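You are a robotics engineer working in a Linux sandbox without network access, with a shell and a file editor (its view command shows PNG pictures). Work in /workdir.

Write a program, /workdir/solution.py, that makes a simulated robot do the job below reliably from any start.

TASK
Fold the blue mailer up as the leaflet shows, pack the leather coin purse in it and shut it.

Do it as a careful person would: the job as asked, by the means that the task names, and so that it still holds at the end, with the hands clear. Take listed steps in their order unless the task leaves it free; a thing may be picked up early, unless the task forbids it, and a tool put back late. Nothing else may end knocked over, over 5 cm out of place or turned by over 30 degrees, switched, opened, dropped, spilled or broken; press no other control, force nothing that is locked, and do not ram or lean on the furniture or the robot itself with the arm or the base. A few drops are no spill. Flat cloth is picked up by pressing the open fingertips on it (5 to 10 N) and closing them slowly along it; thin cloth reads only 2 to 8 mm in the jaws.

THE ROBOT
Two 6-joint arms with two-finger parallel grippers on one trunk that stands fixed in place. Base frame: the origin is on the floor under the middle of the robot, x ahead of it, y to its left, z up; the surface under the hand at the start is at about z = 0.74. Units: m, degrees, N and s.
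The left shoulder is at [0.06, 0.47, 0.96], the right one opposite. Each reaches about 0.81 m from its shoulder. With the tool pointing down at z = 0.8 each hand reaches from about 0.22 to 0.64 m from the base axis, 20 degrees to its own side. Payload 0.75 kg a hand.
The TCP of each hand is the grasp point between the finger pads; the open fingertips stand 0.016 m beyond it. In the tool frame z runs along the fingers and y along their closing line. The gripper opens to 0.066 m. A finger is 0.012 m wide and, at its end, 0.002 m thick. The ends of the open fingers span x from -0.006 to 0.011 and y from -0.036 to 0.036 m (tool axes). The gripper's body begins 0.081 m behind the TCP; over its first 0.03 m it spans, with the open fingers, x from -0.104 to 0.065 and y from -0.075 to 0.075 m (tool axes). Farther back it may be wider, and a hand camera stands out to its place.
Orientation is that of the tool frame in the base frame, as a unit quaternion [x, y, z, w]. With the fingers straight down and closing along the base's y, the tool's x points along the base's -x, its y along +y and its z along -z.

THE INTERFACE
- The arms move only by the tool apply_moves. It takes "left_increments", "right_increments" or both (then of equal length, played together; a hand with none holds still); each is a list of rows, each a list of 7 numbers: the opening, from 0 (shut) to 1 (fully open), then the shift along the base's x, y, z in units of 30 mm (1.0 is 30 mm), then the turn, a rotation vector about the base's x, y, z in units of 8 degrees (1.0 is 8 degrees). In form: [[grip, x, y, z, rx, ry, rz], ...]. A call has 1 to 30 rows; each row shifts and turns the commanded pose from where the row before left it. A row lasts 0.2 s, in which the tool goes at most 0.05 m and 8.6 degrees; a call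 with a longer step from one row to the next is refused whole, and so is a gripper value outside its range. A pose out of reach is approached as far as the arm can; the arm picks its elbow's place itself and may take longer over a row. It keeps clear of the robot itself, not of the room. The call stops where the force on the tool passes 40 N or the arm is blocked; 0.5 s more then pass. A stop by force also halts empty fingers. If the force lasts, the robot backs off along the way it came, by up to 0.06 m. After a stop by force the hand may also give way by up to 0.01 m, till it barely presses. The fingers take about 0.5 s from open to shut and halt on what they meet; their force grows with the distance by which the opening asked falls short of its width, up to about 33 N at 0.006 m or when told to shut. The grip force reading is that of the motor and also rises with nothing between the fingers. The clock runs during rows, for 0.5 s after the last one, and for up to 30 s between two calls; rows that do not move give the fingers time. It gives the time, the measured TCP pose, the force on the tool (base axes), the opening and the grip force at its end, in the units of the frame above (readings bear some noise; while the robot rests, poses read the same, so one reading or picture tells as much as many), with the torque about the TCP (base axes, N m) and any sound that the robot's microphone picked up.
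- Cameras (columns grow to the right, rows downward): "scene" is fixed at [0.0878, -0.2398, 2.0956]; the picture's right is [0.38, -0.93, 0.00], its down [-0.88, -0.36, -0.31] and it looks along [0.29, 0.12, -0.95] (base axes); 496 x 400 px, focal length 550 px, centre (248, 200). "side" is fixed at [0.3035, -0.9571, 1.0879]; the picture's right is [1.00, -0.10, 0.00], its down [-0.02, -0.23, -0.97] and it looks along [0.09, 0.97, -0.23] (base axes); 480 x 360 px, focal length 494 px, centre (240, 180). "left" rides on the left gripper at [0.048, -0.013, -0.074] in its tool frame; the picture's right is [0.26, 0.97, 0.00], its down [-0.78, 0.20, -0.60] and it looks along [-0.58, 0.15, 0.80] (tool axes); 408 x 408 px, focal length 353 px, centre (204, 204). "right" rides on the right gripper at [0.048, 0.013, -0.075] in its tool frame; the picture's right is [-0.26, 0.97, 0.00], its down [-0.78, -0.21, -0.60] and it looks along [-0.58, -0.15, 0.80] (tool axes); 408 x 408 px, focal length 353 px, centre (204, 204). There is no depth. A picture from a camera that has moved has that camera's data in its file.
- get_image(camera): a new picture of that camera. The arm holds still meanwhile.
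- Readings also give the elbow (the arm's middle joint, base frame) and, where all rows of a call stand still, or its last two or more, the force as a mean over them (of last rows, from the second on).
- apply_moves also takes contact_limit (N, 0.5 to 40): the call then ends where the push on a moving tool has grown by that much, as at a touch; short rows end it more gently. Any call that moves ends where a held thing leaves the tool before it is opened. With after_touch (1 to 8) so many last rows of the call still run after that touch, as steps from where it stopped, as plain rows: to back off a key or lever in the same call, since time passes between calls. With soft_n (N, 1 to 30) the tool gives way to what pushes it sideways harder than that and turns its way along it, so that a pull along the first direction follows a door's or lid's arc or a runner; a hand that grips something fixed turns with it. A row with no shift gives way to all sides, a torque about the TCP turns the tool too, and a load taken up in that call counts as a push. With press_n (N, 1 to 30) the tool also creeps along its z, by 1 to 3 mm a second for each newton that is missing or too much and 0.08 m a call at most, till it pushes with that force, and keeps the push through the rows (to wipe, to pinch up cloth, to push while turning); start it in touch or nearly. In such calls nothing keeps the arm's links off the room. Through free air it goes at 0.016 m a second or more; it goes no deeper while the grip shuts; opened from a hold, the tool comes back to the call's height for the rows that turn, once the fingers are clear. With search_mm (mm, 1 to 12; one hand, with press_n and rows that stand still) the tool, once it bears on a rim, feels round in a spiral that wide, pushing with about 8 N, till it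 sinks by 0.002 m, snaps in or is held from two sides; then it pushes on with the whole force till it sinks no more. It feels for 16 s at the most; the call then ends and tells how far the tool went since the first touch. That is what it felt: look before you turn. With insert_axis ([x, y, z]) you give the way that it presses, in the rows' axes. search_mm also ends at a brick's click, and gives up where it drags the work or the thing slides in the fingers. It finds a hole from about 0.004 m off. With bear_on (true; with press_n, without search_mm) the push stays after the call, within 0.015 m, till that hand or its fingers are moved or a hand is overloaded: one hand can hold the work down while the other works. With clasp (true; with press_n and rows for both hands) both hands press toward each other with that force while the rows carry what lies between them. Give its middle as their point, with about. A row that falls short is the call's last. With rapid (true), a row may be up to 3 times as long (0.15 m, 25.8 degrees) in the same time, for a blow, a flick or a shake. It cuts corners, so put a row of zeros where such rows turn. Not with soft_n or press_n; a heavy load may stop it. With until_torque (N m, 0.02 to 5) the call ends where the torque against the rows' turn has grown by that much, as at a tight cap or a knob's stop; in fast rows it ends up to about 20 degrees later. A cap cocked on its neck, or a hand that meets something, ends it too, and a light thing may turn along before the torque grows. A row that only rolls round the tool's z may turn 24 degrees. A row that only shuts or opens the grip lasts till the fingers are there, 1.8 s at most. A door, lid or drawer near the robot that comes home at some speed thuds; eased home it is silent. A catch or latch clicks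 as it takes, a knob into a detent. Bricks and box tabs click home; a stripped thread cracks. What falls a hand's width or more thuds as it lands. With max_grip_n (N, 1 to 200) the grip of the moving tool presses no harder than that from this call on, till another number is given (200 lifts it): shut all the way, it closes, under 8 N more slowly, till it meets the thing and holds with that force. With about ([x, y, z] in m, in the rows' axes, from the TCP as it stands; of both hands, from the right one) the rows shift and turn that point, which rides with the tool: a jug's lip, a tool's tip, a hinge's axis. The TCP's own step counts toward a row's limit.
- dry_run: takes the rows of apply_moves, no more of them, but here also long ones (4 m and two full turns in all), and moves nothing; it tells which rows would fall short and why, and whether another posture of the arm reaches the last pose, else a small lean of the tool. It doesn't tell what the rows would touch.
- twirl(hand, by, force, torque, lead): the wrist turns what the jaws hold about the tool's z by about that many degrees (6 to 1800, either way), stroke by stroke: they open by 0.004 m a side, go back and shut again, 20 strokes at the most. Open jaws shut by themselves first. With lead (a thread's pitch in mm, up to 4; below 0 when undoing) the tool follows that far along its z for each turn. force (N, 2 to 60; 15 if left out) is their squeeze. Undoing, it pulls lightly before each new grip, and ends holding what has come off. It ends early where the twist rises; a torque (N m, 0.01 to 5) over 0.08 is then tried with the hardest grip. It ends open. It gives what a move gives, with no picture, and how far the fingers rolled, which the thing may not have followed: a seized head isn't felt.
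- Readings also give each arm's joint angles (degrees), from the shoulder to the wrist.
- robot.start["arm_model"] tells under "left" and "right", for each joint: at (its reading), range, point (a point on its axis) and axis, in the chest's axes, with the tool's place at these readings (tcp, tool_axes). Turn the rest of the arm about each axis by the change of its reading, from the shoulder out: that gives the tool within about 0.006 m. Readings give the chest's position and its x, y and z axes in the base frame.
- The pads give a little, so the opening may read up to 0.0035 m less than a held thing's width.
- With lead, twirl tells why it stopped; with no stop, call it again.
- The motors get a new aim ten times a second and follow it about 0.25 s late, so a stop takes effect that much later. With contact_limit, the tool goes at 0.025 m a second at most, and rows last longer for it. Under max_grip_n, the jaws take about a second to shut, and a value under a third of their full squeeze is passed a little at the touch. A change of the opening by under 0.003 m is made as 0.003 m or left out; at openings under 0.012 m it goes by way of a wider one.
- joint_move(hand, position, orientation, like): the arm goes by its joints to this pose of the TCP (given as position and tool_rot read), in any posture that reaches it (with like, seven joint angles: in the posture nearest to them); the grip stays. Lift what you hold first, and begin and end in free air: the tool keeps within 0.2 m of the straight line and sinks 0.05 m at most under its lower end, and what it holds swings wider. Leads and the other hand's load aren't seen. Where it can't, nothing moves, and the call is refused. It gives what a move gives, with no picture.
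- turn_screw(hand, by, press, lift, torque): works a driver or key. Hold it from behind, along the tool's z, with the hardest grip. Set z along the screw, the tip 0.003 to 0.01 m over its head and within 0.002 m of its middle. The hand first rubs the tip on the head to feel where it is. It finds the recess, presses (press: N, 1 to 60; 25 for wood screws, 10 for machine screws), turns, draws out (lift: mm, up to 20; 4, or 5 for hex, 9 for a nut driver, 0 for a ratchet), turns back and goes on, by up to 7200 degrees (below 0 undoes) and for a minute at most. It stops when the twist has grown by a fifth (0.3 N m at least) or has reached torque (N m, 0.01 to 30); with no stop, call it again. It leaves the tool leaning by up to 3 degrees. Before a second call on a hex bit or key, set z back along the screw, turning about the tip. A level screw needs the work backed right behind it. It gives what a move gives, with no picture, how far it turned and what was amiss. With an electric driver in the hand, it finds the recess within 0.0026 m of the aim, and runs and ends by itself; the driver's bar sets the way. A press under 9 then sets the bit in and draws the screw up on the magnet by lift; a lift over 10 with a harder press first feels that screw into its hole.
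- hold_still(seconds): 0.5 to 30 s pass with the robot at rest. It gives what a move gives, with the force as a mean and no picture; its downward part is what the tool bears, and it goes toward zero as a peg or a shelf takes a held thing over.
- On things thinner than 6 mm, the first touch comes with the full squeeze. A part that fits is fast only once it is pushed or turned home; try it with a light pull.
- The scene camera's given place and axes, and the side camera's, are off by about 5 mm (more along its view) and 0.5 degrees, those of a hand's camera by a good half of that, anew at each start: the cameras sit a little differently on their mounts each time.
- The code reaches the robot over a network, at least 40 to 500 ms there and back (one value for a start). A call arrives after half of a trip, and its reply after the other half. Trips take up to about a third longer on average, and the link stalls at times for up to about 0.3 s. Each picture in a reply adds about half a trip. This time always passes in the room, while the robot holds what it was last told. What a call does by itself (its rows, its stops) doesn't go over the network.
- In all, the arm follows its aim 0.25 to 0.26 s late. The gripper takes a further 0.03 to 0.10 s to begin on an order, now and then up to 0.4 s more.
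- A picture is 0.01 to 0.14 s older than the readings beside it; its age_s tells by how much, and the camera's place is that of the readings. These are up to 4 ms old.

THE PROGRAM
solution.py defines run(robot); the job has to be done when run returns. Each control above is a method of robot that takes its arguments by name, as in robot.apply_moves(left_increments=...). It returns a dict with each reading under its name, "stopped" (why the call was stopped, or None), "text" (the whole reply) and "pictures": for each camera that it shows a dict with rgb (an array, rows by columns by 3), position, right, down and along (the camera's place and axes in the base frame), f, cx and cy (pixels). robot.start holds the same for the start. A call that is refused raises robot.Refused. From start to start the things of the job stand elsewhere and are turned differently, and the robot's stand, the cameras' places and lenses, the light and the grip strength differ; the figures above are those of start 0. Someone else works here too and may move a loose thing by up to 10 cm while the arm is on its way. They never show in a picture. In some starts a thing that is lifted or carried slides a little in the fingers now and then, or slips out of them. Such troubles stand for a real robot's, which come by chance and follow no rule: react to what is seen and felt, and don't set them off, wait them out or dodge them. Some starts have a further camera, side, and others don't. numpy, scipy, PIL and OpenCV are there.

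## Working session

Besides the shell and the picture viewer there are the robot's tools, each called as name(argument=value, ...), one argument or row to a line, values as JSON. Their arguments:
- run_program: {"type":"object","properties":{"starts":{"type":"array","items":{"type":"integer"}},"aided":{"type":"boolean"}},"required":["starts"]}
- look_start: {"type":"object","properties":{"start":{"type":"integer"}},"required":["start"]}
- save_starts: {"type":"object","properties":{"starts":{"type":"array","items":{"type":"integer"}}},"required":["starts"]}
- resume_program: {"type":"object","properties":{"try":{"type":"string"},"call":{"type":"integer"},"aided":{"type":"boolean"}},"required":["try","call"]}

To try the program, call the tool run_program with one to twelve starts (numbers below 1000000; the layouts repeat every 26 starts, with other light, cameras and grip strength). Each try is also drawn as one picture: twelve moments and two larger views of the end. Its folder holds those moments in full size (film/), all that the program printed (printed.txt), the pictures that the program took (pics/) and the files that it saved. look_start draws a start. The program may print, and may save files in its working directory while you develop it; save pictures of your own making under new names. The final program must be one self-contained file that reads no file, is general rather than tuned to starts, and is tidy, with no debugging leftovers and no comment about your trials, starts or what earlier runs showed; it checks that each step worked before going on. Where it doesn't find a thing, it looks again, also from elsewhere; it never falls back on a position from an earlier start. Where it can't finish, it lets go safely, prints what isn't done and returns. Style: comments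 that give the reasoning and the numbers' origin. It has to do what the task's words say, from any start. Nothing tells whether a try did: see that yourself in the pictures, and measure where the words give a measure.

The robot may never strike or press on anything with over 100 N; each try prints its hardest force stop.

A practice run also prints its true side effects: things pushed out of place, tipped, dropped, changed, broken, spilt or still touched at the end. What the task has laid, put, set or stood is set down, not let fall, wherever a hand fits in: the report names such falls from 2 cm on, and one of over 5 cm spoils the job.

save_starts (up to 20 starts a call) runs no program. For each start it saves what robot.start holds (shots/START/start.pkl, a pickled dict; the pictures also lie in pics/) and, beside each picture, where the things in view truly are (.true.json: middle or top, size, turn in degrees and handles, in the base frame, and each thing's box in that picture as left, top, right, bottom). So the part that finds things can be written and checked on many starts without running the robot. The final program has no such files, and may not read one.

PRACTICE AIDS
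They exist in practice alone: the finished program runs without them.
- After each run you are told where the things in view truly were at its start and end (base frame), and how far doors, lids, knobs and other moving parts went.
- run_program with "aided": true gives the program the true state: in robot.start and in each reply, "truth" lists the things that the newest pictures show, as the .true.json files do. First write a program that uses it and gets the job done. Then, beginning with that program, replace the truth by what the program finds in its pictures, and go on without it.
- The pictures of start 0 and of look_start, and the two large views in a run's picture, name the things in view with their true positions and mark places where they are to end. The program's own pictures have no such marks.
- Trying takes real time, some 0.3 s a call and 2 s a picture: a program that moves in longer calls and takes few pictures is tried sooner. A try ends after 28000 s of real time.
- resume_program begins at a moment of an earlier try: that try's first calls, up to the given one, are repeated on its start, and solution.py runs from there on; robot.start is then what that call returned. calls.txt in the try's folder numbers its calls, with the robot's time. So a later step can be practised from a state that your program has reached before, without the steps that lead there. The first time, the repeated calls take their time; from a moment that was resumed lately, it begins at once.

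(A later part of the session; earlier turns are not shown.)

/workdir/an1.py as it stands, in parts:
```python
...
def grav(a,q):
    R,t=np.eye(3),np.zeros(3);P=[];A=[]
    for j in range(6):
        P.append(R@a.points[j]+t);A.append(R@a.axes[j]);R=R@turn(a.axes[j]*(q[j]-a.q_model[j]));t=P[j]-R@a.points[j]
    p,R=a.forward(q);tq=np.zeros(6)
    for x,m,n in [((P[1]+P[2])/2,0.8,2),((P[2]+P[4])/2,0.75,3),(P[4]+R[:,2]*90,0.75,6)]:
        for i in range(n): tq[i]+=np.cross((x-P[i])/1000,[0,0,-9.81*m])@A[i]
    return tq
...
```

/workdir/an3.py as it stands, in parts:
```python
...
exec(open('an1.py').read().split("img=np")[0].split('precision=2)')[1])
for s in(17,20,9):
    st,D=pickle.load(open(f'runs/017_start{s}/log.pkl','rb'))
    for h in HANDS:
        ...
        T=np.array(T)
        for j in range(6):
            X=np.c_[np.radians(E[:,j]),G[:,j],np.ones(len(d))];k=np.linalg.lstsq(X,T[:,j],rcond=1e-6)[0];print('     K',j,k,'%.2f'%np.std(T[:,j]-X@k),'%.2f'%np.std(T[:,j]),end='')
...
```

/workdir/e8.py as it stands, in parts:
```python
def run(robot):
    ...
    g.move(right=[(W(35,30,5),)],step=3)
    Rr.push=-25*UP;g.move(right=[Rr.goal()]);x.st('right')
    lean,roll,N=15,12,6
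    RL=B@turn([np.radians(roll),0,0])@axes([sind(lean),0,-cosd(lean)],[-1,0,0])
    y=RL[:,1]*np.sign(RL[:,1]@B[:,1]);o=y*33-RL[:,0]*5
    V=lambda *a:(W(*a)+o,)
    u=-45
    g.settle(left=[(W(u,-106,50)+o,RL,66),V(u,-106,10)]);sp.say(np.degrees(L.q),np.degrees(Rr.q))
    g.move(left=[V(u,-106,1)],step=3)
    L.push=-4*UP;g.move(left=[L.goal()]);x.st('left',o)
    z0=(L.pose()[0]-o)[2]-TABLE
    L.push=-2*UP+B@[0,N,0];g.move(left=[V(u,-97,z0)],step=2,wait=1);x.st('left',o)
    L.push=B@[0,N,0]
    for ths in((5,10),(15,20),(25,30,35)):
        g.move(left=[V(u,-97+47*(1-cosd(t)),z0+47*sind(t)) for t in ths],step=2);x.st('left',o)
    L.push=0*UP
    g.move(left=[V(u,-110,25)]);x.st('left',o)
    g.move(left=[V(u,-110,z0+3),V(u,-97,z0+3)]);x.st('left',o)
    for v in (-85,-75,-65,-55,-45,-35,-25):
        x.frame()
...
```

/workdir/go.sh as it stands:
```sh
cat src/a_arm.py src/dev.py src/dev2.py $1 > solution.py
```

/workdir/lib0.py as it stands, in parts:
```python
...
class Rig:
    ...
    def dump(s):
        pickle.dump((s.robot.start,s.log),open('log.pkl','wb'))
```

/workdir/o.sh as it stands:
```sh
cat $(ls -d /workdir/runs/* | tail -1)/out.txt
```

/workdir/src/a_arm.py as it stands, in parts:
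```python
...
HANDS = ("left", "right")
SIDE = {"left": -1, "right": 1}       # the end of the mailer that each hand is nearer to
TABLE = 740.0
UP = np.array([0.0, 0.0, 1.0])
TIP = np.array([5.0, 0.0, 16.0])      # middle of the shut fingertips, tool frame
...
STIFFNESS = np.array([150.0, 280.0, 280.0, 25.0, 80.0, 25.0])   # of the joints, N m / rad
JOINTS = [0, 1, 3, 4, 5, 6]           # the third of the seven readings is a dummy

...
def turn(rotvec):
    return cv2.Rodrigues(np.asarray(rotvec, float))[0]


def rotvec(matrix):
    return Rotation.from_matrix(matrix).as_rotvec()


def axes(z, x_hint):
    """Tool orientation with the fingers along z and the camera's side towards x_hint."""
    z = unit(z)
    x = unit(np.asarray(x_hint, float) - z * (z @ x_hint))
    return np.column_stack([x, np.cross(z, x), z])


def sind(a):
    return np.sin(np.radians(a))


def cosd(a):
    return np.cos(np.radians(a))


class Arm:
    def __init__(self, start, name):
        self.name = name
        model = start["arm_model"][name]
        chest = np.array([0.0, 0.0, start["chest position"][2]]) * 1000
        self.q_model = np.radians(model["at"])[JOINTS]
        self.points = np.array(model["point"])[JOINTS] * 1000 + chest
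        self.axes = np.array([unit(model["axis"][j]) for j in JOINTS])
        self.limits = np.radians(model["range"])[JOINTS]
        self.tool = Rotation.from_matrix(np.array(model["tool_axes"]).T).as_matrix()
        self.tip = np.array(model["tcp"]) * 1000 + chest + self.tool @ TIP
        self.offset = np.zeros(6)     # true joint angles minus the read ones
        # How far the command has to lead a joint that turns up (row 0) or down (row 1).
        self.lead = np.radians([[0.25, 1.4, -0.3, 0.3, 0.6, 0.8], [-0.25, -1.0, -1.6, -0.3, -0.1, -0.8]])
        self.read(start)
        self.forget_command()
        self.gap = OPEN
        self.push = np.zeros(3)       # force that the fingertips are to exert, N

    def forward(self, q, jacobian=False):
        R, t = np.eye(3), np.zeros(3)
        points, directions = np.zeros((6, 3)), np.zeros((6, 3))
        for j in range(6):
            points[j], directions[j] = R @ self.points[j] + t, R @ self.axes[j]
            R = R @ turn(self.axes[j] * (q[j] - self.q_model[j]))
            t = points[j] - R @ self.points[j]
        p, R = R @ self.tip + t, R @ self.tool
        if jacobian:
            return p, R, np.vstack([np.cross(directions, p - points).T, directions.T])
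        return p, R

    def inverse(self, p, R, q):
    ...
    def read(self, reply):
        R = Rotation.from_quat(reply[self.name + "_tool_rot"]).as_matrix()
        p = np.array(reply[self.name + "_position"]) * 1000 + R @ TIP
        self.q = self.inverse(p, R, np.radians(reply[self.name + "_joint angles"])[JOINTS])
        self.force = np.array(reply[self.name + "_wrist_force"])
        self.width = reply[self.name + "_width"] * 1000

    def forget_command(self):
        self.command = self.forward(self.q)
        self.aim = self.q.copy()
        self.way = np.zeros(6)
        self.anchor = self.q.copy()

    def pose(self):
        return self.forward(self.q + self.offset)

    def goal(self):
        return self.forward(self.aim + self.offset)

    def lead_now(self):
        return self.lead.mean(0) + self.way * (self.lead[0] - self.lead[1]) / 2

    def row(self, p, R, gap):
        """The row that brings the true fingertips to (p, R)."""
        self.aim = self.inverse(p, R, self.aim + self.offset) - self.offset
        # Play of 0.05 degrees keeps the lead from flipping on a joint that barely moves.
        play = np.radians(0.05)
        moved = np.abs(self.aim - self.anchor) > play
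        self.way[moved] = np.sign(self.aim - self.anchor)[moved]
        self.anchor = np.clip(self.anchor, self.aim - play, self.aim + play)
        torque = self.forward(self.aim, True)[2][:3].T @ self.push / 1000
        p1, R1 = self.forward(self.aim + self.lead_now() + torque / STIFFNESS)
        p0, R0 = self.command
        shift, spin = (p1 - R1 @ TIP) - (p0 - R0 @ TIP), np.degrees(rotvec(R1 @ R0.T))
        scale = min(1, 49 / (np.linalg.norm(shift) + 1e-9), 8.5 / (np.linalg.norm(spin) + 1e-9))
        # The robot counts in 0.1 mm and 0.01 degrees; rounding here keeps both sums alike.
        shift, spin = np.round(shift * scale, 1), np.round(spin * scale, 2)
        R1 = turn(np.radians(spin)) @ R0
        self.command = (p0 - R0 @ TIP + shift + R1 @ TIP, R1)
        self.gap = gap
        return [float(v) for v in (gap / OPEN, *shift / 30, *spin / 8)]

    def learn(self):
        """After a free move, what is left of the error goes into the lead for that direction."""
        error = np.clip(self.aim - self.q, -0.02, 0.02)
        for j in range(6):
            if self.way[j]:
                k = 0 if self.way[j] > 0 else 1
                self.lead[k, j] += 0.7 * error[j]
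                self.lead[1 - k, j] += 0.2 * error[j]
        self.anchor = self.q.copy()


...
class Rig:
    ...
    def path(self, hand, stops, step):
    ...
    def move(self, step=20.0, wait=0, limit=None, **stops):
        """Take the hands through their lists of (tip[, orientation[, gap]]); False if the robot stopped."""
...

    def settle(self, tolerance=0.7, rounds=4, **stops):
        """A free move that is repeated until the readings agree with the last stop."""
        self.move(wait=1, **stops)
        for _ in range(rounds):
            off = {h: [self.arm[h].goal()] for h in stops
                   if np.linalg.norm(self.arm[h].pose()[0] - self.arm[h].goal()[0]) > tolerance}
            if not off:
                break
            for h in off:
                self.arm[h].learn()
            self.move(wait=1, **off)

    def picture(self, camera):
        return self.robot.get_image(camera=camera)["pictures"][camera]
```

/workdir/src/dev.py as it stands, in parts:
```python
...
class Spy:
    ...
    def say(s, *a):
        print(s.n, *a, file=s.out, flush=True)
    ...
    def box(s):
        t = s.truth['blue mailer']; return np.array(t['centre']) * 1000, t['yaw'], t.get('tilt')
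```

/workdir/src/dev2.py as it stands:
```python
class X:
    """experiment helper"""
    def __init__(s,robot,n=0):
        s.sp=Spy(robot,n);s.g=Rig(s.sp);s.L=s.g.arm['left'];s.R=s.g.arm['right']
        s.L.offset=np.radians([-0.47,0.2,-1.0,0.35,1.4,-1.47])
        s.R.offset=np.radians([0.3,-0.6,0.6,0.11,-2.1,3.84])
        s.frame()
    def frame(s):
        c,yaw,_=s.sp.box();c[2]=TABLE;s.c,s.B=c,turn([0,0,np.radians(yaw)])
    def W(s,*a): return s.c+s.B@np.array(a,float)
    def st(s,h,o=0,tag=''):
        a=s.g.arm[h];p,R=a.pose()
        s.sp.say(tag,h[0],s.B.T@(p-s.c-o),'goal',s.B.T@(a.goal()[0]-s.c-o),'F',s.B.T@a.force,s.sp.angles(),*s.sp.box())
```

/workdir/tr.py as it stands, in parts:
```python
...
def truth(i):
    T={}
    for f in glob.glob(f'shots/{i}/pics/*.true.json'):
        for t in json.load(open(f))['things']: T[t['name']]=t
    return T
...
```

```bash
cd /workdir; cat > e10.py <<'EOF'
def run(robot):
    sp=Spy(robot);g=Rig(sp);rng=np.random.default_rng(1);D=[]
    sp.say(robot.dry_run(left_increments=[[1,0,0,-1,0,0,0]]))
    sp.say(robot.dry_run(left_increments=[[1,-4,0,-4,0,0,0],[1,0,0,-4,0,0,0]]))
    for h in HANDS:
        a=g.arm[h];p=np.array([360,-SIDE[h]*200,900.]);R=axes(-UP,[-1,0,0])
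        r=sp.joint_move(hand=h,position=list((p-R@TIP)/1000),orientation=list(Rotation.from_matrix(R).as_quat()));sp.say(r['text'][:900] if h=='left' else '')
        a.read(r);a.forget_command();sp.say(a.pose()[0]-p,np.degrees(rotvec(a.pose()[1]@R.T)));a.command=(p,R)
        a.lead=np.radians([[0.18,0,-0.4,0,0,0]])*[[0],[0]]+np.radians([[0,-1.15,-0.4,0,0,0]])+np.radians([0.18,1.1,0.45,0.15,0.25,0.2])*[[1],[-1]]
    for big in range(14):
        st={}
        for h in HANDS:
            s=SIDE[h]
            while 1:
                p=np.array([rng.uniform(300,440),-s*rng.uniform(110,260),rng.uniform(800,850)])
                R=turn([s*np.radians(rng.uniform(-10,30)),-np.radians(rng.uniform(-10,25)),0])@axes(-UP,turn([0,0,s*rng.uniform(-.5,2)])@[-1,0,0])
                a=g.arm[h];q=a.inverse(p,R,a.q)
                if np.degrees(q[4])>25 and q[2]>0.5 and abs(q[5])<2.6 and np.linalg.norm(a.forward(q)[0]-p)<1:break
            st[h]=(p,R)
        for k in range(9):
            amp=[0,20,20,8,8,3,3,20,8][k];step=[20,20,5,3,20,3,3,10,3][k];wait=k%2
            q0={h:(g.arm[h].q.copy(),g.arm[h].aim.copy()) for h in HANDS}
            g.move(step=step,wait=wait,**{h:[(st[h][0]+rng.uniform(-1,1,3)*amp,turn(rng.uniform(-1,1,3)*amp/300)@st[h][1],0)] for h in HANDS})
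            for h in HANDS:
                a=g.arm[h];D.append(dict(h=h,k=k,q=a.q.copy(),cmd=a.inverse(*a.command,a.q),aim=a.aim.copy(),way=a.way.copy(),q0=q0[h][0],aim0=q0[h][1],F=a.force,M=g.reply[h+'_moment'],text=g.reply['text']))
    pickle.dump((robot.start,D),open('log.pkl','wb'))
    a=g.arm['left']
    r=sp.apply_moves(left_increments=[[1,-1,0,0,0,0,0]]*8);sp.say(r['text'])
EOF
sh go.sh e10.py
```

```text
(no output)
```

run_program(
  starts=[17],
)

```text
start 17: the program ran to its end; ended at 240 s after 131 calls; force stops 0; side effects: none; picture: runs/018_start17/film.png
truly, at the start (base frame, m): blue mailer middle [0.351, 0.014, 0.741], turned -87.0 degrees; leather coin purse middle [0.529, -0.206, 0.752], turned -82.0 degrees; blue mailer inside top [0.355, 0.014, 0.742], turned -87.0 degrees; blue mailer right inner wall middle [0.36, -0.149, 0.741], turned to 0.0 degrees (shut 90.0, open 0.0); blue mailer right wall top middle [0.358, -0.124, 0.741], turned to 0.0 degrees (shut 90.0, open 0.0); blue mailer right outer wall middle [0.357, -0.097, 0.741], turned to -0.0 degrees (shut 90.0, open 0.0); blue mailer right back ear middle [0.43, -0.088, 0.741], turned to 0.0 degrees (shut 90.0, open 0.0); blue mailer right front ear middle [0.283, -0.096, 0.741], turned to -0.0 degrees (shut 90.0, open 0.0); blue mailer left front ear middle [0.272, 0.116, 0.741], turned to -0.0 degrees (shut 90.0, open 0.0); blue mailer right lid wing middle [0.506, -0.072, 0.741], turned to 0.0 degrees (shut 90.0, open 0.0); blue mailer left outer wall middle [0.345, 0.125, 0.741], turned to -0.0 degrees (shut 90.0, open 0.0); blue mailer front wall middle [0.276, 0.01, 0.741], turned to -0.0 degrees (shut 90.0, open 0.0); blue mailer left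 wall top middle [0.343, 0.151, 0.741], turned to 0.0 degrees (shut 90.0, open 0.0); blue mailer left inner wall middle [0.342, 0.177, 0.741], turned to 0.0 degrees (shut 90.0, open 0.0); blue mailer left back ear middle [0.418, 0.124, 0.741], turned to 0.0 degrees (shut 90.0, open 0.0); blue mailer back wall middle [0.426, 0.018, 0.741], turned to -0.0 degrees (shut 90.0, open 0.0)
truly, at the end (base frame, m): blue mailer middle [0.351, 0.014, 0.741], turned -87.0 degrees; leather coin purse middle [0.529, -0.206, 0.752], turned -82.0 degrees; blue mailer inside top [0.355, 0.014, 0.742], turned -87.0 degrees; blue mailer right wall top middle [0.358, -0.124, 0.741], turned to 0.0 degrees (shut 90.0, open 0.0); blue mailer right inner wall middle [0.36, -0.149, 0.741], turned to 0.0 degrees (shut 90.0, open 0.0); blue mailer right outer wall middle [0.357, -0.097, 0.741], turned to -0.0 degrees (shut 90.0, open 0.0); blue mailer right front ear middle [0.283, -0.096, 0.741], turned to -0.0 degrees (shut 90.0, open 0.0); blue mailer right back ear middle [0.43, -0.088, 0.741], turned to 0.0 degrees (shut 90.0, open 0.0); blue mailer left front ear middle [0.272, 0.116, 0.741], turned to -0.0 degrees (shut 90.0, open 0.0); blue mailer front wall middle [0.276, 0.01, 0.741], turned to -0.0 degrees (shut 90.0, open 0.0); blue mailer left inner wall middle [0.342, 0.177, 0.741], turned to 0.0 degrees (shut 90.0, open 0.0); blue mailer back wall middle [0.426, 0.018, 0.741], turned to -0.0 degrees (shut 90.0, open 0.0); blue mailer left wall top middle [0.343, 0.151, 0.741], turned to 0.0 degrees (shut 90.0, open 0.0); blue mailer right lid wing middle [0.506, -0.072, 0.741], turned to 0.0 degrees (shut 90.0, open 0.0); blue mailer left outer wall middle [0.345, 0.125,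 0.741], turned to -0.0 degrees (shut 90.0, open 0.0); blue mailer lid middle [0.499, 0.022, 0.741], turned to -0.0 degrees (shut 90.0, open 0.0)
truly, parts that move: blue mailer right inner wall turns from 90 (shut) to 0 (open) degrees: 0 at the start, 0 to 0 on the way, 0 at the end; blue mailer right wall top turns from 90 (shut) to 0 (open) degrees: 0 at the start, 0 to 0 on the way, 0 at the end; blue mailer right outer wall turns from 90 (shut) to 0 (open) degrees: -0 at the start, -0 to -0 on the way, -0 at the end; blue mailer right back ear turns from 90 (shut) to 0 (open) degrees: 0 at the start, 0 to 0 on the way, 0 at the end; blue mailer right front ear turns from 90 (shut) to 0 (open) degrees: -0 at the start, -0 to -0 on the way, -0 at the end; blue mailer left front ear turns from 90 (shut) to 0 (open) degrees: -0 at the start, -0 to -0 on the way, -0 at the end; blue mailer right lid wing turns from 90 (shut) to 0 (open) degrees: 0 at the start, 0 to 0 on the way, 0 at the end; blue mailer left outer wall turns from 90 (shut) to 0 (open) degrees: -0 at the start, -0 to -0 on the way, -0 at the end
```

```bash
cd /workdir; sh o.sh | cut -c1-700; sed -e 's/(17,20,9)/(17,)/; s/017_start/018_start/' an3.py | grep -v "print('     K'" | sed 's/for j in range(6):$/for j in []: pass/' | python3 -
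```

```text
0 {'stopped': None, 'text': 'every row is in reach', 'every row is in reach': '', 'pictures': {}}
0 {'stopped': None, 'text': "left hand would fall short: row 2 (row 2: the arm would meet the robot's body; short by 0.031 m and 0.0 degrees; no clear posture reaches the last pose from here)", 'left hand would fall short': "row 2 (row 2: the arm would meet the robot's body; short by 0.031 m and 0.0 degrees; no clear posture reaches the last pose from here)", 'pictures': {}}
1 time_s: 1.7
left_position: [0.362, 0.1999, 0.9005]
left_tool_rot: [0.0, 1.0, 0.015, -0.016]
left_wrist_force: [11.4, -10.6, -1.8]
left_moment: [0.12, 0.26, 0.05]
left_width: 0.0659
left_grasp_force: 0.1
left_joint angles: [41.8, 16.7, 0.0, 99.0, 0.0, 66.7, 41.8]
left_elbow: [0.1671, 0.3738, 1.23]
right_position: [0.3945, -0.2419, 0.9897]
right_tool_rot: [-0.001, 1.0, -0.002, -0.004]
right_wrist_force: [-2.8, -2.0, -2.3]
right_moment: [0.22, -0.26, -0.04]
right_width: 0.0659
right_grasp_force: 0.0
right_joint angles: [34.3, 10.3, 0.0, 90.3, 0.0, 80.0, 34.1]
right_elbow: [0.1529, -0.4073, 1.245]
chest position: [-0.0001, -0.0, 0.9599]
chest axes: [[1.0, 0.0, 0.0], [0.0, 1.0, 0.0], [0.0, 0.0, 1.0]]
1 [ -3.5   0.4 -15.3] [1.7 1.8 0. ]
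2 
2 [ 0.6 -1.8  0.1] [-0.2  0.2 -0.2]
129 time_s: 239.8
left_position: [0.1831, 0.2041, 0.8571]
left_tool_rot: [0.814, 0.557, -0.061, 0.154]
left_wrist_force: [8.7, -7.1, 2.4]
left_moment: [0.23, 0.28, -0.14]
left_width: 0.0654
left_grasp_force: 0.1
left_joint angles: [61.9, -6.7, 0.0, 143.5, 11.5, 25.2, -59.1]
left_elbow: [0.072, 0.4481, 1.2651]
right_position: [0.3373, -0.1322, 0.8472]
right_tool_rot: [-0.452, 0.865, -0.122, 0.18]
right_wrist_force: [1.7, 1.7, -5.9]
right_moment: [-0.24, -0.07, -0.09]
right_width: 0.0
right_grasp_force: 25.1
right_joint angles: [60.9, 21.4, 0.0, 107.8, -33.3, 45.8, 28.2]
right_elbow: [0.14, -0.326, 1.2179]
left joints allow a turn about the tool's z of: [0.0, -100.0]
chest position: [-0.0001, -0.0, 0.9599]
chest axes: [[1.0, 0.0, 0.0], [0.0, 1.0, 0.0], [0.0, 0.0, 1.0]]
17 left delta if vertical [ 0.57 -0.34 -0.  ] F0 [0.7 0.4 0.4]
  dp [ 0.36 -0.4  -0.5 ] delta [-0.02  0.01  0.01] fric [0.17 0.43 0.03 0.12 0.26 0.21] sag [-0.18 -0.18 -0.86 -0.48] fg [0.12 0.16] res [0.11 0.13 0.19 0.21 0.21 0.27]

17 right delta if vertical [-0.23 -0.34  0.11] F0 [ 0.2 -0.7  0.4]
  dp [ 0.07 -0.   -0.06] delta [ 0.    0.02 -0.01] fric [0.18 0.43 0.66 0.16 0.26 0.17] sag [-0.21 -0.13 -0.58 -0.63] fg [ 0.12 -0.08] res [0.11 0.11 0.17 0.21 0.2  0.25]
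```

```bash
cd /workdir; cat > an4.py <<'EOF'
import sys,pickle;sys.path.insert(0,'src')
from a_arm import *
np.set_printoptions(suppress=True,linewidth=220,precision=2)
exec(open('an1.py').read().split("img=np")[0].split('precision=2)')[1])
st,D=pickle.load(open(f'runs/018_start17/log.pkl','rb'))
img=np.full((6*160,3*500,3),255,'u1')
for h in HANDS:
    a=Arm(st,h);d=[e for e in D if e['h']==h]
    G=np.array([grav(a,e['q']) for e in d]);W=np.array([e['way'] for e in d]);E=np.degrees([e['cmd']-e['q'] for e in d]);K=np.array([e['k'] for e in d]);dq=np.degrees([e['aim']-e['aim0'] for e in d]);Q=np.degrees([e['q'] for e in d])
    r=E-G*[0,-.19,-.15,-.7,-.5,0]-W*(np.array([.18,.43,.45,.14,.26,.2])+np.abs(G)*[0,.12,0,0,0,0])
    err=np.array([a.forward(e['q'])[0]-a.forward(e['aim'])[0] for e in d]);print(h,'tip rms',np.sqrt((err**2).mean(0)))
    for k in range(9): print(k,(r*W)[K==k].mean(0),(r*W)[K==k].std(0),np.sqrt((err[K==k]**2).mean(0)))
    print(np.corrcoef(np.c_[r,W].T)[:6])
    for j in range(6):
        for i in range(len(d)):
            col=(255,0,0) if W[i,j]>0 else (0,0,255);y=int(j*160+80-r[i,j]*120)
            if h=='left':
                cv2.circle(img,(int(250+np.arcsinh(dq[i,j]*2)*45),y),2,col,-1);cv2.circle(img,(int(520+(Q[i,j]-Q[:,j].min())/np.ptp(Q[:,j])*460),y),2,col,-1);cv2.circle(img,(1020+i*3,y),2,col,-1)
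cv2.imwrite('v/a.png',img)
EOF
python3 an4.py
```

```text
left tip rms [0.87 0.61 1.27]
0 [ 0.01 -0.02 -0.03 -0.07 -0.08  0.06] [0.11 0.18 0.14 0.22 0.14 0.24] [0.81 0.69 0.88]
1 [-0.   -0.05 -0.05 -0.1  -0.03 -0.01] [0.12 0.15 0.17 0.15 0.17 0.23] [0.99 0.56 0.9 ]
2 [-0.05  0.01 -0.03 -0.03 -0.03  0.02] [0.1  0.2  0.17 0.19 0.19 0.25] [0.73 0.65 1.39]
3 [-0.01  0.01 -0.02  0.   -0.04 -0.01] [0.09 0.2  0.17 0.24 0.14 0.22] [0.91 0.63 1.56]
4 [-0.03  0.13  0.15 -0.03  0.15 -0.  ] [0.09 0.15 0.19 0.17 0.19 0.23] [0.65 0.55 1.08]
5 [-0.01  0.02 -0.02 -0.02  0.01  0.02] [0.11 0.14 0.18 0.21 0.27 0.19] [0.74 0.63 1.53]
6 [-0.04  0.04 -0.    0.   -0.04 -0.06] [0.11 0.16 0.19 0.18 0.23 0.26] [1.18 0.46 1.46]
7 [ 0.01  0.03 -0.07 -0.03 -0.02 -0.01] [0.11 0.16 0.2  0.29 0.2  0.36] [0.88 0.7  1.51]
8 [ 0.03 -0.08  0.07  0.08  0.07  0.12] [0.09 0.15 0.18 0.17 0.22 0.3 ] [0.8  0.59 0.86]
[[ 1.   -0.16  0.15 -0.49 -0.1   0.62 -0.11  0.05 -0.05 -0.07 -0.06  0.07]
 [-0.16  1.   -0.65  0.01  0.41 -0.18  0.06  0.1  -0.18 -0.02  0.19 -0.  ]
 [ 0.15 -0.65  1.    0.04 -0.73  0.04 -0.04 -0.14 -0.01 -0.07 -0.09 -0.02]
 [-0.49  0.01  0.04  1.    0.01 -0.75  0.03 -0.27  0.11 -0.09 -0.18 -0.02]
 [-0.1   0.41 -0.73  0.01  1.   -0.04  0.03  0.12 -0.1   0.04 -0.    0.08]
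 [ 0.62 -0.18  0.04 -0.75 -0.04  1.    0.07  0.26 -0.06  0.    0.11  0.05]]
right tip rms [0.86 0.8  1.19]
0 [ 0.02 -0.03 -0.07  0.05 -0.02 -0.05] [0.09 0.15 0.17 0.19 0.12 0.24] [1.01 0.75 0.89]
1 [-0.04  0.03  0.01  0.01  0.01 -0.04] [0.09 0.16 0.2  0.19 0.22 0.22] [0.71 0.87 1.32]
2 [-0.01  0.06  0.01  0.11 -0.11  0.11] [0.11 0.18 0.2  0.2  0.16 0.23] [1.07 0.72 1.77]
3 [-0.01  0.01 -0.04  0.06 -0.01 -0.01] [0.13 0.14 0.17 0.26 0.19 0.3 ] [0.48 0.89 0.89]
4 [ 0.08 -0.02 -0.01  0.04  0.08  0.07] [0.11 0.2  0.24 0.21 0.15 0.24] [1.15 0.87 1.2 ]
5 [ 0.02 -0.04  0.02 -0.01  0.04 -0.01] [0.1  0.16 0.19 0.21 0.21 0.19] [0.74 0.55 0.88]
6 [-0.03  0.   -0.11 -0.01 -0.09 -0.07] [0.09 0.12 0.19 0.18 0.11 0.2 ] [1.02 1.04 1.08]
7 [-0.02  0.    0.04 -0.1   0.09 -0.15] [0.09 0.11 0.16 0.16 0.19 0.27] [0.71 0.7  0.82]
8 [-0.    0.03 -0.   -0.02 -0.01 -0.09] [0.1  0.17 0.16 0.22 0.22 0.26] [0.56 0.77 1.51]
[[ 1.   -0.04  0.15 -0.42  0.01  0.48  0.02 -0.11  0.2  -0.05 -0.23  0.11]
 [-0.04  1.   -0.5  -0.03  0.37  0.01  0.03  0.08 -0.23 -0.08  0.2  -0.04]
 [ 0.15 -0.5   1.    0.01 -0.59 -0.03 -0.08 -0.11 -0.08  0.06 -0.2  -0.08]
 [-0.42 -0.03  0.01  1.   -0.09 -0.77 -0.21  0.12 -0.14  0.07  0.11 -0.14]
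 [ 0.01  0.37 -0.59 -0.09  1.    0.05 -0.04  0.05 -0.16  0.12 -0.    0.03]
 [ 0.48  0.01 -0.03 -0.77  0.05  1.    0.13 -0.06  0.16  0.   -0.17 -0.11]]
```

View /workdir/v/a.png

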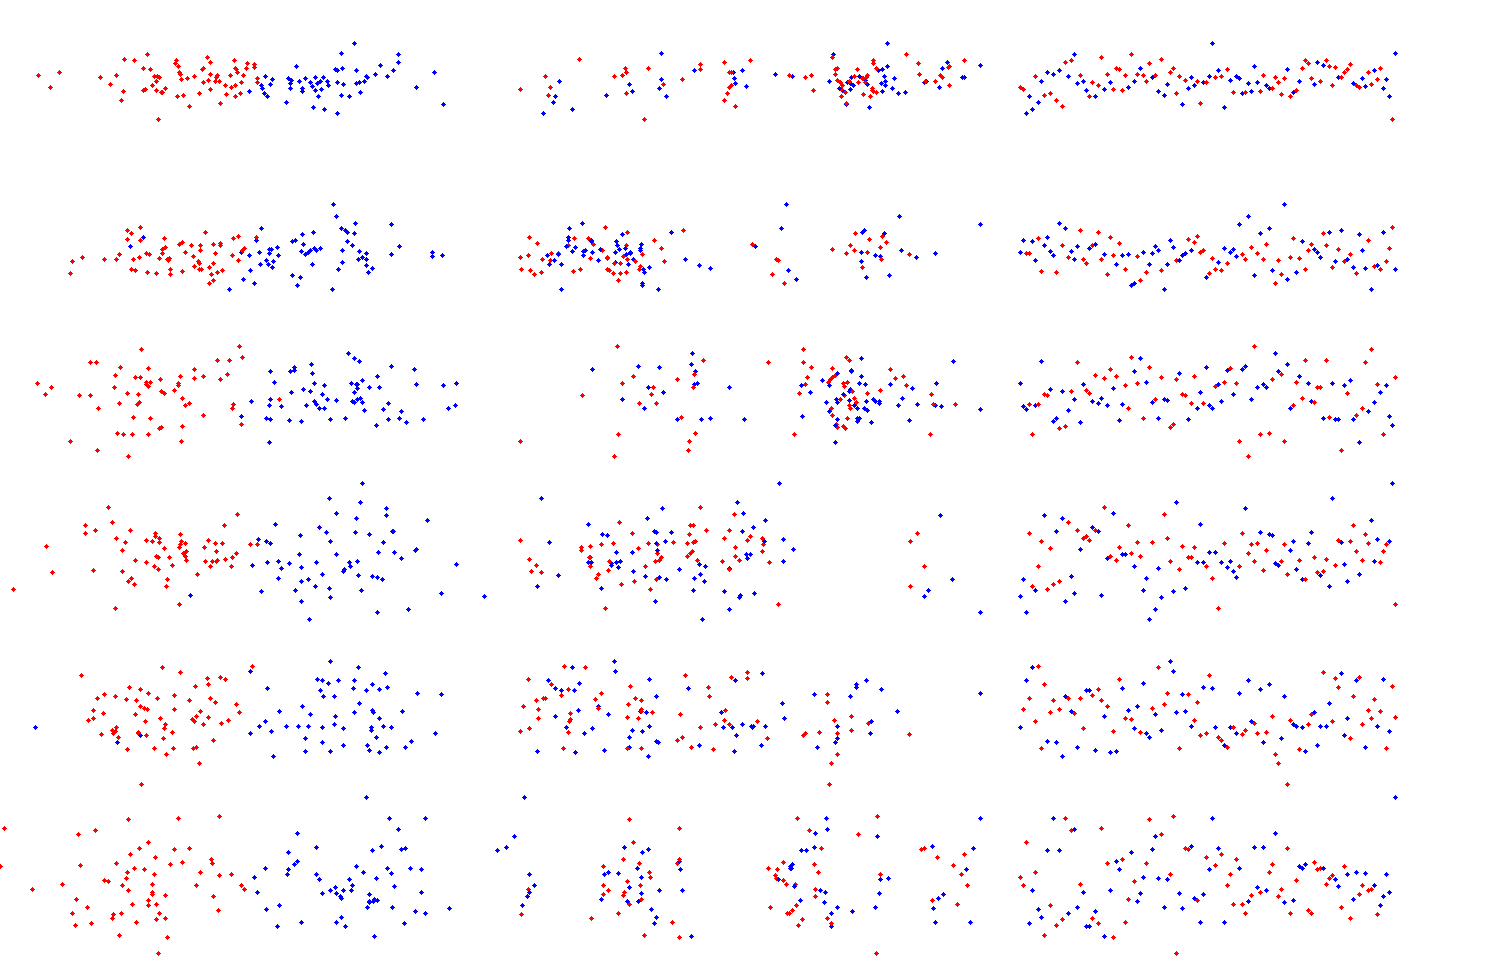

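```bash
cd /workdir; cp src/a_arm.py lib1.py; python3 - <<'EOF'
s=open('src/a_arm.py').read()
s=s.replace('''        # How far the command has to lead a joint that turns up (row 0) or down (row 1).
        self.lead = np.radians([[0.25, 1.4, -0.3, 0.3, 0.6, 0.8], [-0.25, -1.0, -1.6, -0.3, -0.1, -0.8]])
''','''        self.trim = np.zeros((2, 6))  # learnt extra lead of a joint that turns up (row 0) or down (row 1)
''')
s=s.replace('''    def lead_now(self):
        return self.lead.mean(0) + self.way * (self.lead[0] - self.lead[1]) / 2
''','''    def lead(self):
        """How far the command has to lead the joints: their sag under gravity, friction and push."""
        p, R, J = self.forward(self.aim, True)
        shoulder, elbow, wrist = self.joints[[1, 2, 4]]
        load = np.zeros(6)
        for centre, kg, n in (((shoulder + elbow) / 2, 0.8, 2), ((elbow + wrist) / 2, 0.75, 3), (wrist + 90 * R[:, 2], 0.75, 6)):
            load[:n] += (np.cross(centre - self.joints, -9.81e-3 * kg * UP) * J[3:].T).sum(1)[:n]
        drag = FRICTION + FRICTION_PER_LOAD * np.abs(load)
        trim = np.where(self.way > 0, self.trim[0], self.trim[1]) * np.abs(self.way)
        return np.radians(self.way * drag - SAG * load) + trim + J[:3].T @ self.push / 1000 / STIFFNESS
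''')
s=s.replace('''        torque = self.forward(self.aim, True)[2][:3].T @ self.push / 1000
        p1, R1 = self.forward(self.aim + self.lead_now() + torque / STIFFNESS)
''','''        p1, R1 = self.forward(self.aim + self.lead())
''')
s=s.replace('''        if jacobian:
            return''','''        if jacobian:
            self.joints = points
            return''')
s=s.replace('''        error = np.clip(self.aim - self.q, -0.02, 0.02)
        for j in range(6):
            if self.way[j]:
                k = 0 if self.way[j] > 0 else 1
                self.lead[k, j] += 0.7 * error[j]
                self.lead[1 - k, j] += 0.2 * error[j]
        self.anchor = self.q.copy()
''','''        error = np.clip(self.aim - self.q, -0.01, 0.01)
        self.trim[(self.way < 0).astype(int), range(6)] += 0.7 * error
        self.trim = np.clip(self.trim, -0.012, 0.012)
''')
s=s.replace('JOINTS = [','''SAG = np.array([0, 0.19, 0.15, 0.7, 0.5, 0])                     # degrees per N m of gravity
FRICTION = np.array([0.18, 0.43, 0.45, 0.14, 0.26, 0.2])         # degrees by which a turning joint trails
FRICTION_PER_LOAD = np.array([0, 0.12, 0, 0, 0, 0])
JOINTS = [''')
s=s.replace('''    def picture(self''','''    def jump(self, hand, p, R):
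        """A move by the joints; it also tells exactly which pose the robot is commanded to."""
        arm = self.arm[hand]
        aim = arm.inverse(p, R, arm.q + arm.offset) - arm.offset
        p1, R1 = arm.forward(aim)
        position, quaternion = np.round((p1 - R1 @ TIP) / 1000, 4), Rotation.from_matrix(R1).as_quat()
        self.reply = self.robot.joint_move(hand=hand, position=position.tolist(), orientation=quaternion.tolist())
        arm.read(self.reply)
        arm.forget_command()
        arm.command = (position * 1000 + R1 @ TIP, R1)

    def picture(self''')
s=s.replace("def settle(self, tolerance=0.7, rounds=4","def settle(self, tolerance=1.0, rounds=2")
open('src/a_arm.py','w').write(s)
s=open('src/dev2.py').read()
s=s.replace("        s.frame()\n","        s.frame()\n        for h in HANDS: s.g.jump(h,*s.g.arm[h].pose())\n")
open('src/dev2.py','w').write(s)
s=open('e8.py').read()
s=s.replace("""    g.move(left=[V(u,-106,1)],step=3)
    L.push=-4*UP;g.move(left=[L.goal()]);x.st('left',o)""","""    x.st('left',o);g.move(left=[V(u,-106,-3)],step=3);x.st('left',o)""")
s=s.replace("L.push=-2*UP+B@[0,N,0];g.move(left=[V(u,-97,z0)]","L.push=-3*UP+B@[0,N,0];g.move(left=[V(u,-97,z0-1)]")
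open('e8.py','w').write(s)
EOF
sh go.sh e8.py
```

```text
(no output)
```

run_program(
  starts=[17],
  aided=true,
)

```text
start 17: the program ran to its end; ended at 69 s after 38 calls; force stops 0; side effects: pk mailer is still touched; picture: runs/019_start17/film.png
truly, at the start (base frame, m): blue mailer middle [0.351, 0.014, 0.741], turned -87.0 degrees; leather coin purse middle [0.529, -0.206, 0.752], turned -82.0 degrees; blue mailer inside top [0.355, 0.014, 0.742], turned -87.0 degrees; blue mailer right inner wall middle [0.36, -0.149, 0.741], turned to 0.0 degrees (shut 90.0, open 0.0); blue mailer right wall top middle [0.358, -0.124, 0.741], turned to 0.0 degrees (shut 90.0, open 0.0); blue mailer right outer wall middle [0.357, -0.097, 0.741], turned to -0.0 degrees (shut 90.0, open 0.0); blue mailer right back ear middle [0.43, -0.088, 0.741], turned to 0.0 degrees (shut 90.0, open 0.0); blue mailer right front ear middle [0.283, -0.096, 0.741], turned to -0.0 degrees (shut 90.0, open 0.0); blue mailer left front ear middle [0.272, 0.116, 0.741], turned to -0.0 degrees (shut 90.0, open 0.0); blue mailer right lid wing middle [0.506, -0.072, 0.741], turned to 0.0 degrees (shut 90.0, open 0.0); blue mailer left outer wall middle [0.345, 0.125, 0.741], turned to -0.0 degrees (shut 90.0, open 0.0); blue mailer front wall middle [0.276, 0.01, 0.741], turned to -0.0 degrees (shut 90.0, open 0.0); blue mailer left wall top middle [0.343, 0.151, 0.741], turned to 0.0 degrees (shut 90.0, open 0.0); blue mailer left inner wall middle [0.342, 0.177, 0.741], turned to 0.0 degrees (shut 90.0, open 0.0); blue mailer left back ear middle [0.418, 0.124, 0.741], turned to 0.0 degrees (shut 90.0, open 0.0); blue mailer back wall middle [0.426, 0.018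, 0.741], turned to -0.0 degrees (shut 90.0, open 0.0)
truly, at the end (base frame, m): blue mailer middle [0.384, 0.018, 0.741], turned -88.0 degrees; leather coin purse middle [0.529, -0.206, 0.752], turned -82.0 degrees; blue mailer inside top [0.388, 0.018, 0.742], turned -88.0 degrees; blue mailer front wall middle [0.309, 0.015, 0.742], turned to 1.3 degrees (shut 90.0, open 0.0); blue mailer back wall middle [0.459, 0.02, 0.741], turned to 0.0 degrees (shut 90.0, open 0.0); blue mailer right back ear middle [0.462, -0.086, 0.741], turned to 0.0 degrees (shut 90.0, open 0.0); blue mailer right outer wall middle [0.388, -0.093, 0.741], turned to 0.0 degrees (shut 90.0, open 0.0); blue mailer left front ear middle [0.307, 0.121, 0.742], turned to 0.0 degrees (shut 90.0, open 0.0); blue mailer right wall top middle [0.389, -0.12, 0.741], turned to -0.0 degrees (shut 90.0, open 0.0); blue mailer left outer wall middle [0.38, 0.128, 0.741], turned to 0.0 degrees (shut 90.0, open 0.0); blue mailer lid middle [0.533, 0.023, 0.741], turned to -0.0 degrees (shut 90.0, open 0.0); blue mailer right inner wall middle [0.39, -0.146, 0.741], turned to -0.0 degrees (shut 90.0, open 0.0); blue mailer right lid wing middle [0.538, -0.071, 0.741], turned to 0.0 degrees (shut 90.0, open 0.0); blue mailer right front ear middle [0.315, -0.091, 0.742], turned to 0.0 degrees (shut 90.0, open 0.0); blue mailer left wall top middle [0.379, 0.155, 0.741], turned to -0.0 degrees (shut 90.0, open 0.0); blue mailer left inner wall middle [0.378, 0.181, 0.741], turned to -0.0 degrees (shut 90.0, open 0.0)
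truly, parts that move: blue mailer right inner wall turns from 90 (shut) to 0 (open) degrees: 0 at the start, 0 to 0 on the way, -0 at the end; blue mailer right wall top turns from 90 (shut) to 0 (open) degrees: 0 at the start, 0 to 0 on the way, -0 at the end; blue mailer right outer wall turns from 90 (shut) to 0 (open) degrees: -0 at the start, -0 to -0 on the way, 0 at the end; blue mailer right back ear turns from 90 (shut) to 0 (open) degrees: 0 at the start, 0 to 0 on the way, 0 at the end; blue mailer right front ear turns from 90 (shut) to 0 (open) degrees: -0 at the start, -0 to -0 on the way, 0 at the end; blue mailer left front ear turns from 90 (shut) to 0 (open) degrees: -0 at the start, -0 to -0 on the way, 0 at the end; blue mailer right lid wing turns from 90 (shut) to 0 (open) degrees: 0 at the start, 0 to 0 on the way, 0 at the end; blue mailer left outer wall turns from 90 (shut) to 0 (open) degrees: -0 at the start, -0 to -0 on the way, 0 at the end
```

```bash
cd /workdir; sh o.sh
```

```text
7  r [-0.9 53.   6.6] goal [ 0. 50.  5.] F [-7.6  6.5  6.3]  [351.  14. 741.] -87.0 0
8  r [-1.9 91.8  6.5] goal [ 0. 95.  5.] F [ 11.1 -15.8   9.4]  [383.  19. 741.] -87.0 0
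13  r [35.9 32.8  5.7] goal [35. 30.  5.] F [-4.5 -4.1 23.7]  [383.  18. 741.] -87.0 0
14 [ 61.7  32.2 105.1  -9.8  23.7 -18. ] [43.4 49.4 77.1 35.7 40.7 10. ]
14  l [ -45.5 -105.5   10.1] goal [ -45. -106.   10.] F [2.5 0.6 5.3]  [383.  18. 741.] -87.0 0
15  l [ -45.4 -105.     1.7] goal [ -45. -106.   -3.] F [-4.2 -2.2 17. ]  [383.  18. 741.] -87.0 0
16  l [-44.3 -96.    1.9] goal [-45.  -97.    0.7] F [-10.6 -13.1   9.4]  [383.  18. 741.] -87.0 0
17  l [-45.7 -85.4  12.3] goal [-45.  -96.3   9.8] F [ 1.1  0.7 -7.6] FW=1 [384.  18. 741.] -88.0 0
18  l [-46.6 -83.9  20. ] goal [-45.  -94.2  17.8] F [-1.5 -1.  -8.1] FW=1 [384.  18. 741.] -88.0 0
19  l [-47.7 -77.6  30.3] goal [-45.  -88.5  28.6] F [-1.3 -2.  -8. ] FW=1 [384.  18. 741.] -88.0 0
20  l [ -44.6 -109.7   24.3] goal [ -45. -110.   25.] F [12.9  6.5 -6.3] FW=1 [384.  18. 741.] -88.0 0
21  l [-45.2 -97.7   3.8] goal [-45.  -97.    4.7] F [-12.3  -6.5   4.3] FW=1 [384.  18. 741.] -88.0 0
22  l [-44.4 -84.6  26. ] goal [-45.  -85.   26.7] F [-0.8 -1.4 -9.5] FW=1 [384.  18. 741.] -88.0 0
23    back l [-43.8 -99.7  23.8] goal [ -45. -100.   25.] F [13.   7.  -6.6] FW=1 [384.  18. 741.] -88.0 0
24  l [-44.1 -74.9  26.3] goal [-45.  -75.   26.7] F [-11.6  -7.5   1.9] FW=1 [384.  18. 741.] -88.0 0
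25    back l [-44.4 -99.7  24.9] goal [ -45. -100.   25.] F [12.1  7.6 -5.9] FW=1 [384.  18. 741.] -88.0 0
26  l [-45.1 -64.9  25.6] goal [-45.  -65.   26.7] F [-11.5  -6.9   2.6] FW=1 [384.  18. 741.] -88.0 0
27    back l [-44.4 -99.3  23.6] goal [ -45. -100.   25.] F [12.5  7.6 -6.5] FW=1 [384.  18. 741.] -88.0 0
28  l [-44.7 -55.8  25.7] goal [-45.  -55.   26.7] F [-10.4  -7.8   1.7] FW=1 [384.  18. 741.] -88.0 0
29    back l [ -45.  -100.2   23.9] goal [ -45. -100.   25.] F [12.3  7.6 -6.8] FW=1 [384.  18. 741.] -88.0 0
30  l [-44.1 -45.   26. ] goal [-45.  -45.   26.7] F [-10.8  -8.7   3. ] FW=1 [384.  18. 741.] -88.0 0
31    back l [ -45.5 -100.    24.2] goal [ -45. -100.   25.] F [11.8  6.7 -6.4] FW=1 [384.  18. 741.] -88.0 0
32  l [-44.7 -35.3  17.4] goal [-45.  -35.   19.7] F [-11.3  -8.4   2.3] FW=1 [384.  18. 741.] -88.0 0
33    back l [ -45.2 -100.1   24.4] goal [ -45. -100.   25.] F [12.9  6.9 -7.5] FW=1 [384.  18. 741.] -88.0 0
34  l [-44.5 -24.8  19.2] goal [-45.  -25.   19.7] F [-11.4  -9.4   2.8] FW=1 [384.  18. 741.] -88.0 0
35    back l [-44.5 -99.2  23.8] goal [ -45. -100.   25.] F [13.1  7.1 -6.7] FW=1 [384.  18. 741.] -88.0 0
```

```bash
cd /workdir; cat > e11.py <<'EOF'
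def run(robot):
    x=X(robot);g,sp,L,Rr,W,B=x.g,x.sp,x.L,x.R,x.W,x.B
    RR=B@axes([-sind(25),0,-cosd(25)],[0,-1,0])
    g.settle(right=[(W(0,50,100),RR,0),(W(0,50,15),)])
    g.move(right=[(W(0,50,3),)],step=3)
    g.move(right=[(W(0,95,3),)],step=5);x.frame();B=x.B
    RR=B@axes([-sind(30),0,-cosd(30)],[0,-1,0])
    g.settle(right=[(W(0,50,30),),(W(10,60,15),RR)])
    g.move(right=[(W(10,60,5),)],step=3)
    Rr.push=-25*UP;g.move(right=[Rr.goal()]);x.st('right')
    u=-30
    def fw(): return sp.truth['front wall']['now']
    for lean,roll,N in((15,12,12),(15,5,12),(15,25,12),(15,12,9),(15,12,16),(5,12,12)):
        x.frame();B=x.B
        sp.say('--',lean,roll,N,fw(),*sp.box())
        RL=B@turn([np.radians(roll),0,0])@axes([sind(lean),0,-cosd(lean)],[-1,0,0])
        y=RL[:,1]*np.sign(RL[:,1]@B[:,1]);o=y*33-RL[:,0]*5
        V=lambda *a:(W(*a)+o,)
        g.settle(left=[(W(u,-104,40)+o,RL,66),V(u,-104,10)])
        g.move(left=[V(u,-104,-3)],step=3)
        z0=(L.pose()[0]-o)[2]-TABLE
        L.push=-3*UP+B@[0,N,0];g.move(left=[V(u,-97,z0-1)],step=2,wait=1);x.st('left',o)
        L.push=B@[0,N,0]
        for t in(2,5,8,12,16):
            g.move(left=[V(u,-97+47*(1-cosd(t)),z0+47*sind(t))],step=2);p=B.T@(L.pose()[0]-o-x.c);sp.say('   ',t,p[1:],B.T@L.force,fw())
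            if p[1]>-90:break
        L.push=0*UP
        g.move(left=[V(u,-110,25)]);sp.say('rest',fw())
        g.move(left=[V(u,-90,25),V(u,-90,0)],step=10);g.move(left=[V(u,-90,25)])
EOF
sh go.sh e11.py
```

```text
(no output)
```

run_program(
  starts=[17],
  aided=true,
)

```text
start 17: the program ran to its end; ended at 107 s after 73 calls; force stops 0; side effects: pk mailer back is still touched; picture: runs/020_start17/film.png
truly, at the start (base frame, m): blue mailer middle [0.351, 0.014, 0.741], turned -87.0 degrees; leather coin purse middle [0.529, -0.206, 0.752], turned -82.0 degrees; blue mailer inside top [0.355, 0.014, 0.742], turned -87.0 degrees; blue mailer right inner wall middle [0.36, -0.149, 0.741], turned to 0.0 degrees (shut 90.0, open 0.0); blue mailer right wall top middle [0.358, -0.124, 0.741], turned to 0.0 degrees (shut 90.0, open 0.0); blue mailer right outer wall middle [0.357, -0.097, 0.741], turned to -0.0 degrees (shut 90.0, open 0.0); blue mailer right back ear middle [0.43, -0.088, 0.741], turned to 0.0 degrees (shut 90.0, open 0.0); blue mailer right front ear middle [0.283, -0.096, 0.741], turned to -0.0 degrees (shut 90.0, open 0.0); blue mailer left front ear middle [0.272, 0.116, 0.741], turned to -0.0 degrees (shut 90.0, open 0.0); blue mailer right lid wing middle [0.506, -0.072, 0.741], turned to 0.0 degrees (shut 90.0, open 0.0); blue mailer left outer wall middle [0.345, 0.125, 0.741], turned to -0.0 degrees (shut 90.0, open 0.0); blue mailer front wall middle [0.276, 0.01, 0.741], turned to -0.0 degrees (shut 90.0, open 0.0); blue mailer left wall top middle [0.343, 0.151, 0.741], turned to 0.0 degrees (shut 90.0, open 0.0); blue mailer left inner wall middle [0.342, 0.177, 0.741], turned to 0.0 degrees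 (shut 90.0, open 0.0); blue mailer left back ear middle [0.418, 0.124, 0.741], turned to 0.0 degrees (shut 90.0, open 0.0); blue mailer back wall middle [0.426, 0.018, 0.741], turned to -0.0 degrees (shut 90.0, open 0.0)
truly, at the end (base frame, m): blue mailer middle [0.369, 0.012, 0.741], turned -88.0 degrees; leather coin purse middle [0.529, -0.206, 0.752], turned -82.0 degrees; blue mailer inside top [0.373, 0.012, 0.743], turned -88.0 degrees; blue mailer back wall middle [0.444, 0.015, 0.741], turned to 0.0 degrees (shut 90.0, open 0.0); blue mailer front wall middle [0.295, 0.009, 0.741], turned to -0.1 degrees (shut 90.0, open 0.0); blue mailer lid middle [0.518, 0.018, 0.741], turned to 0.0 degrees (shut 90.0, open 0.0); blue mailer right back ear middle [0.447, -0.091, 0.741], turned to 0.1 degrees (shut 90.0, open 0.0); blue mailer right outer wall middle [0.374, -0.099, 0.741], turned to 0.1 degrees (shut 90.0, open 0.0); blue mailer right lid wing middle [0.523, -0.076, 0.741], turned to 0.1 degrees (shut 90.0, open 0.0); blue mailer left front ear middle [0.292, 0.116, 0.741], turned to 0.0 degrees (shut 90.0, open 0.0); blue mailer left back ear middle [0.439, 0.121, 0.741], turned to 0.1 degrees (shut 90.0, open 0.0); blue mailer left outer wall middle [0.365, 0.123, 0.741], turned to 0.2 degrees (shut 90.0, open 0.0); blue mailer right wall top middle [0.375, -0.125, 0.741], turned to -0.0 degrees (shut 90.0, open 0.0); blue mailer left lid wing middle [0.516, 0.112, 0.741], turned to 0.1 degrees (shut 90.0, open 0.0); blue mailer left wall top middle [0.364, 0.15, 0.741], turned to -0.0 degrees (shut 90.0, open 0.0); blue mailer right front ear middle [0.3, -0.097, 0.741], turned to 0.0 degrees (shut 90.0, open 0.0)
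truly, parts that move: blue mailer right inner wall turns from 90 (shut) to 0 (open) degrees: 0 at the start, 0 to 0 on the way, -0 at the end; blue mailer right wall top turns from 90 (shut) to 0 (open) degrees: 0 at the start, 0 to 0 on the way, -0 at the end; blue mailer right outer wall turns from 90 (shut) to 0 (open) degrees: -0 at the start, -0 to 0.2 on the way, 0.1 at the end; blue mailer right back ear turns from 90 (shut) to 0 (open) degrees: 0 at the start, 0 to 0.1 on the way, 0.1 at the end; blue mailer right front ear turns from 90 (shut) to 0 (open) degrees: -0 at the start, -0 to -0 on the way, 0 at the end; blue mailer left front ear turns from 90 (shut) to 0 (open) degrees: -0 at the start, -0 to -0 on the way, 0 at the end; blue mailer right lid wing turns from 90 (shut) to 0 (open) degrees: 0 at the start, 0 to 0.1 on the way, 0.1 at the end; blue mailer left outer wall turns from 90 (shut) to 0 (open) degrees: -0 at the start, -0 to 0.2 on the way, 0.2 at the end
```

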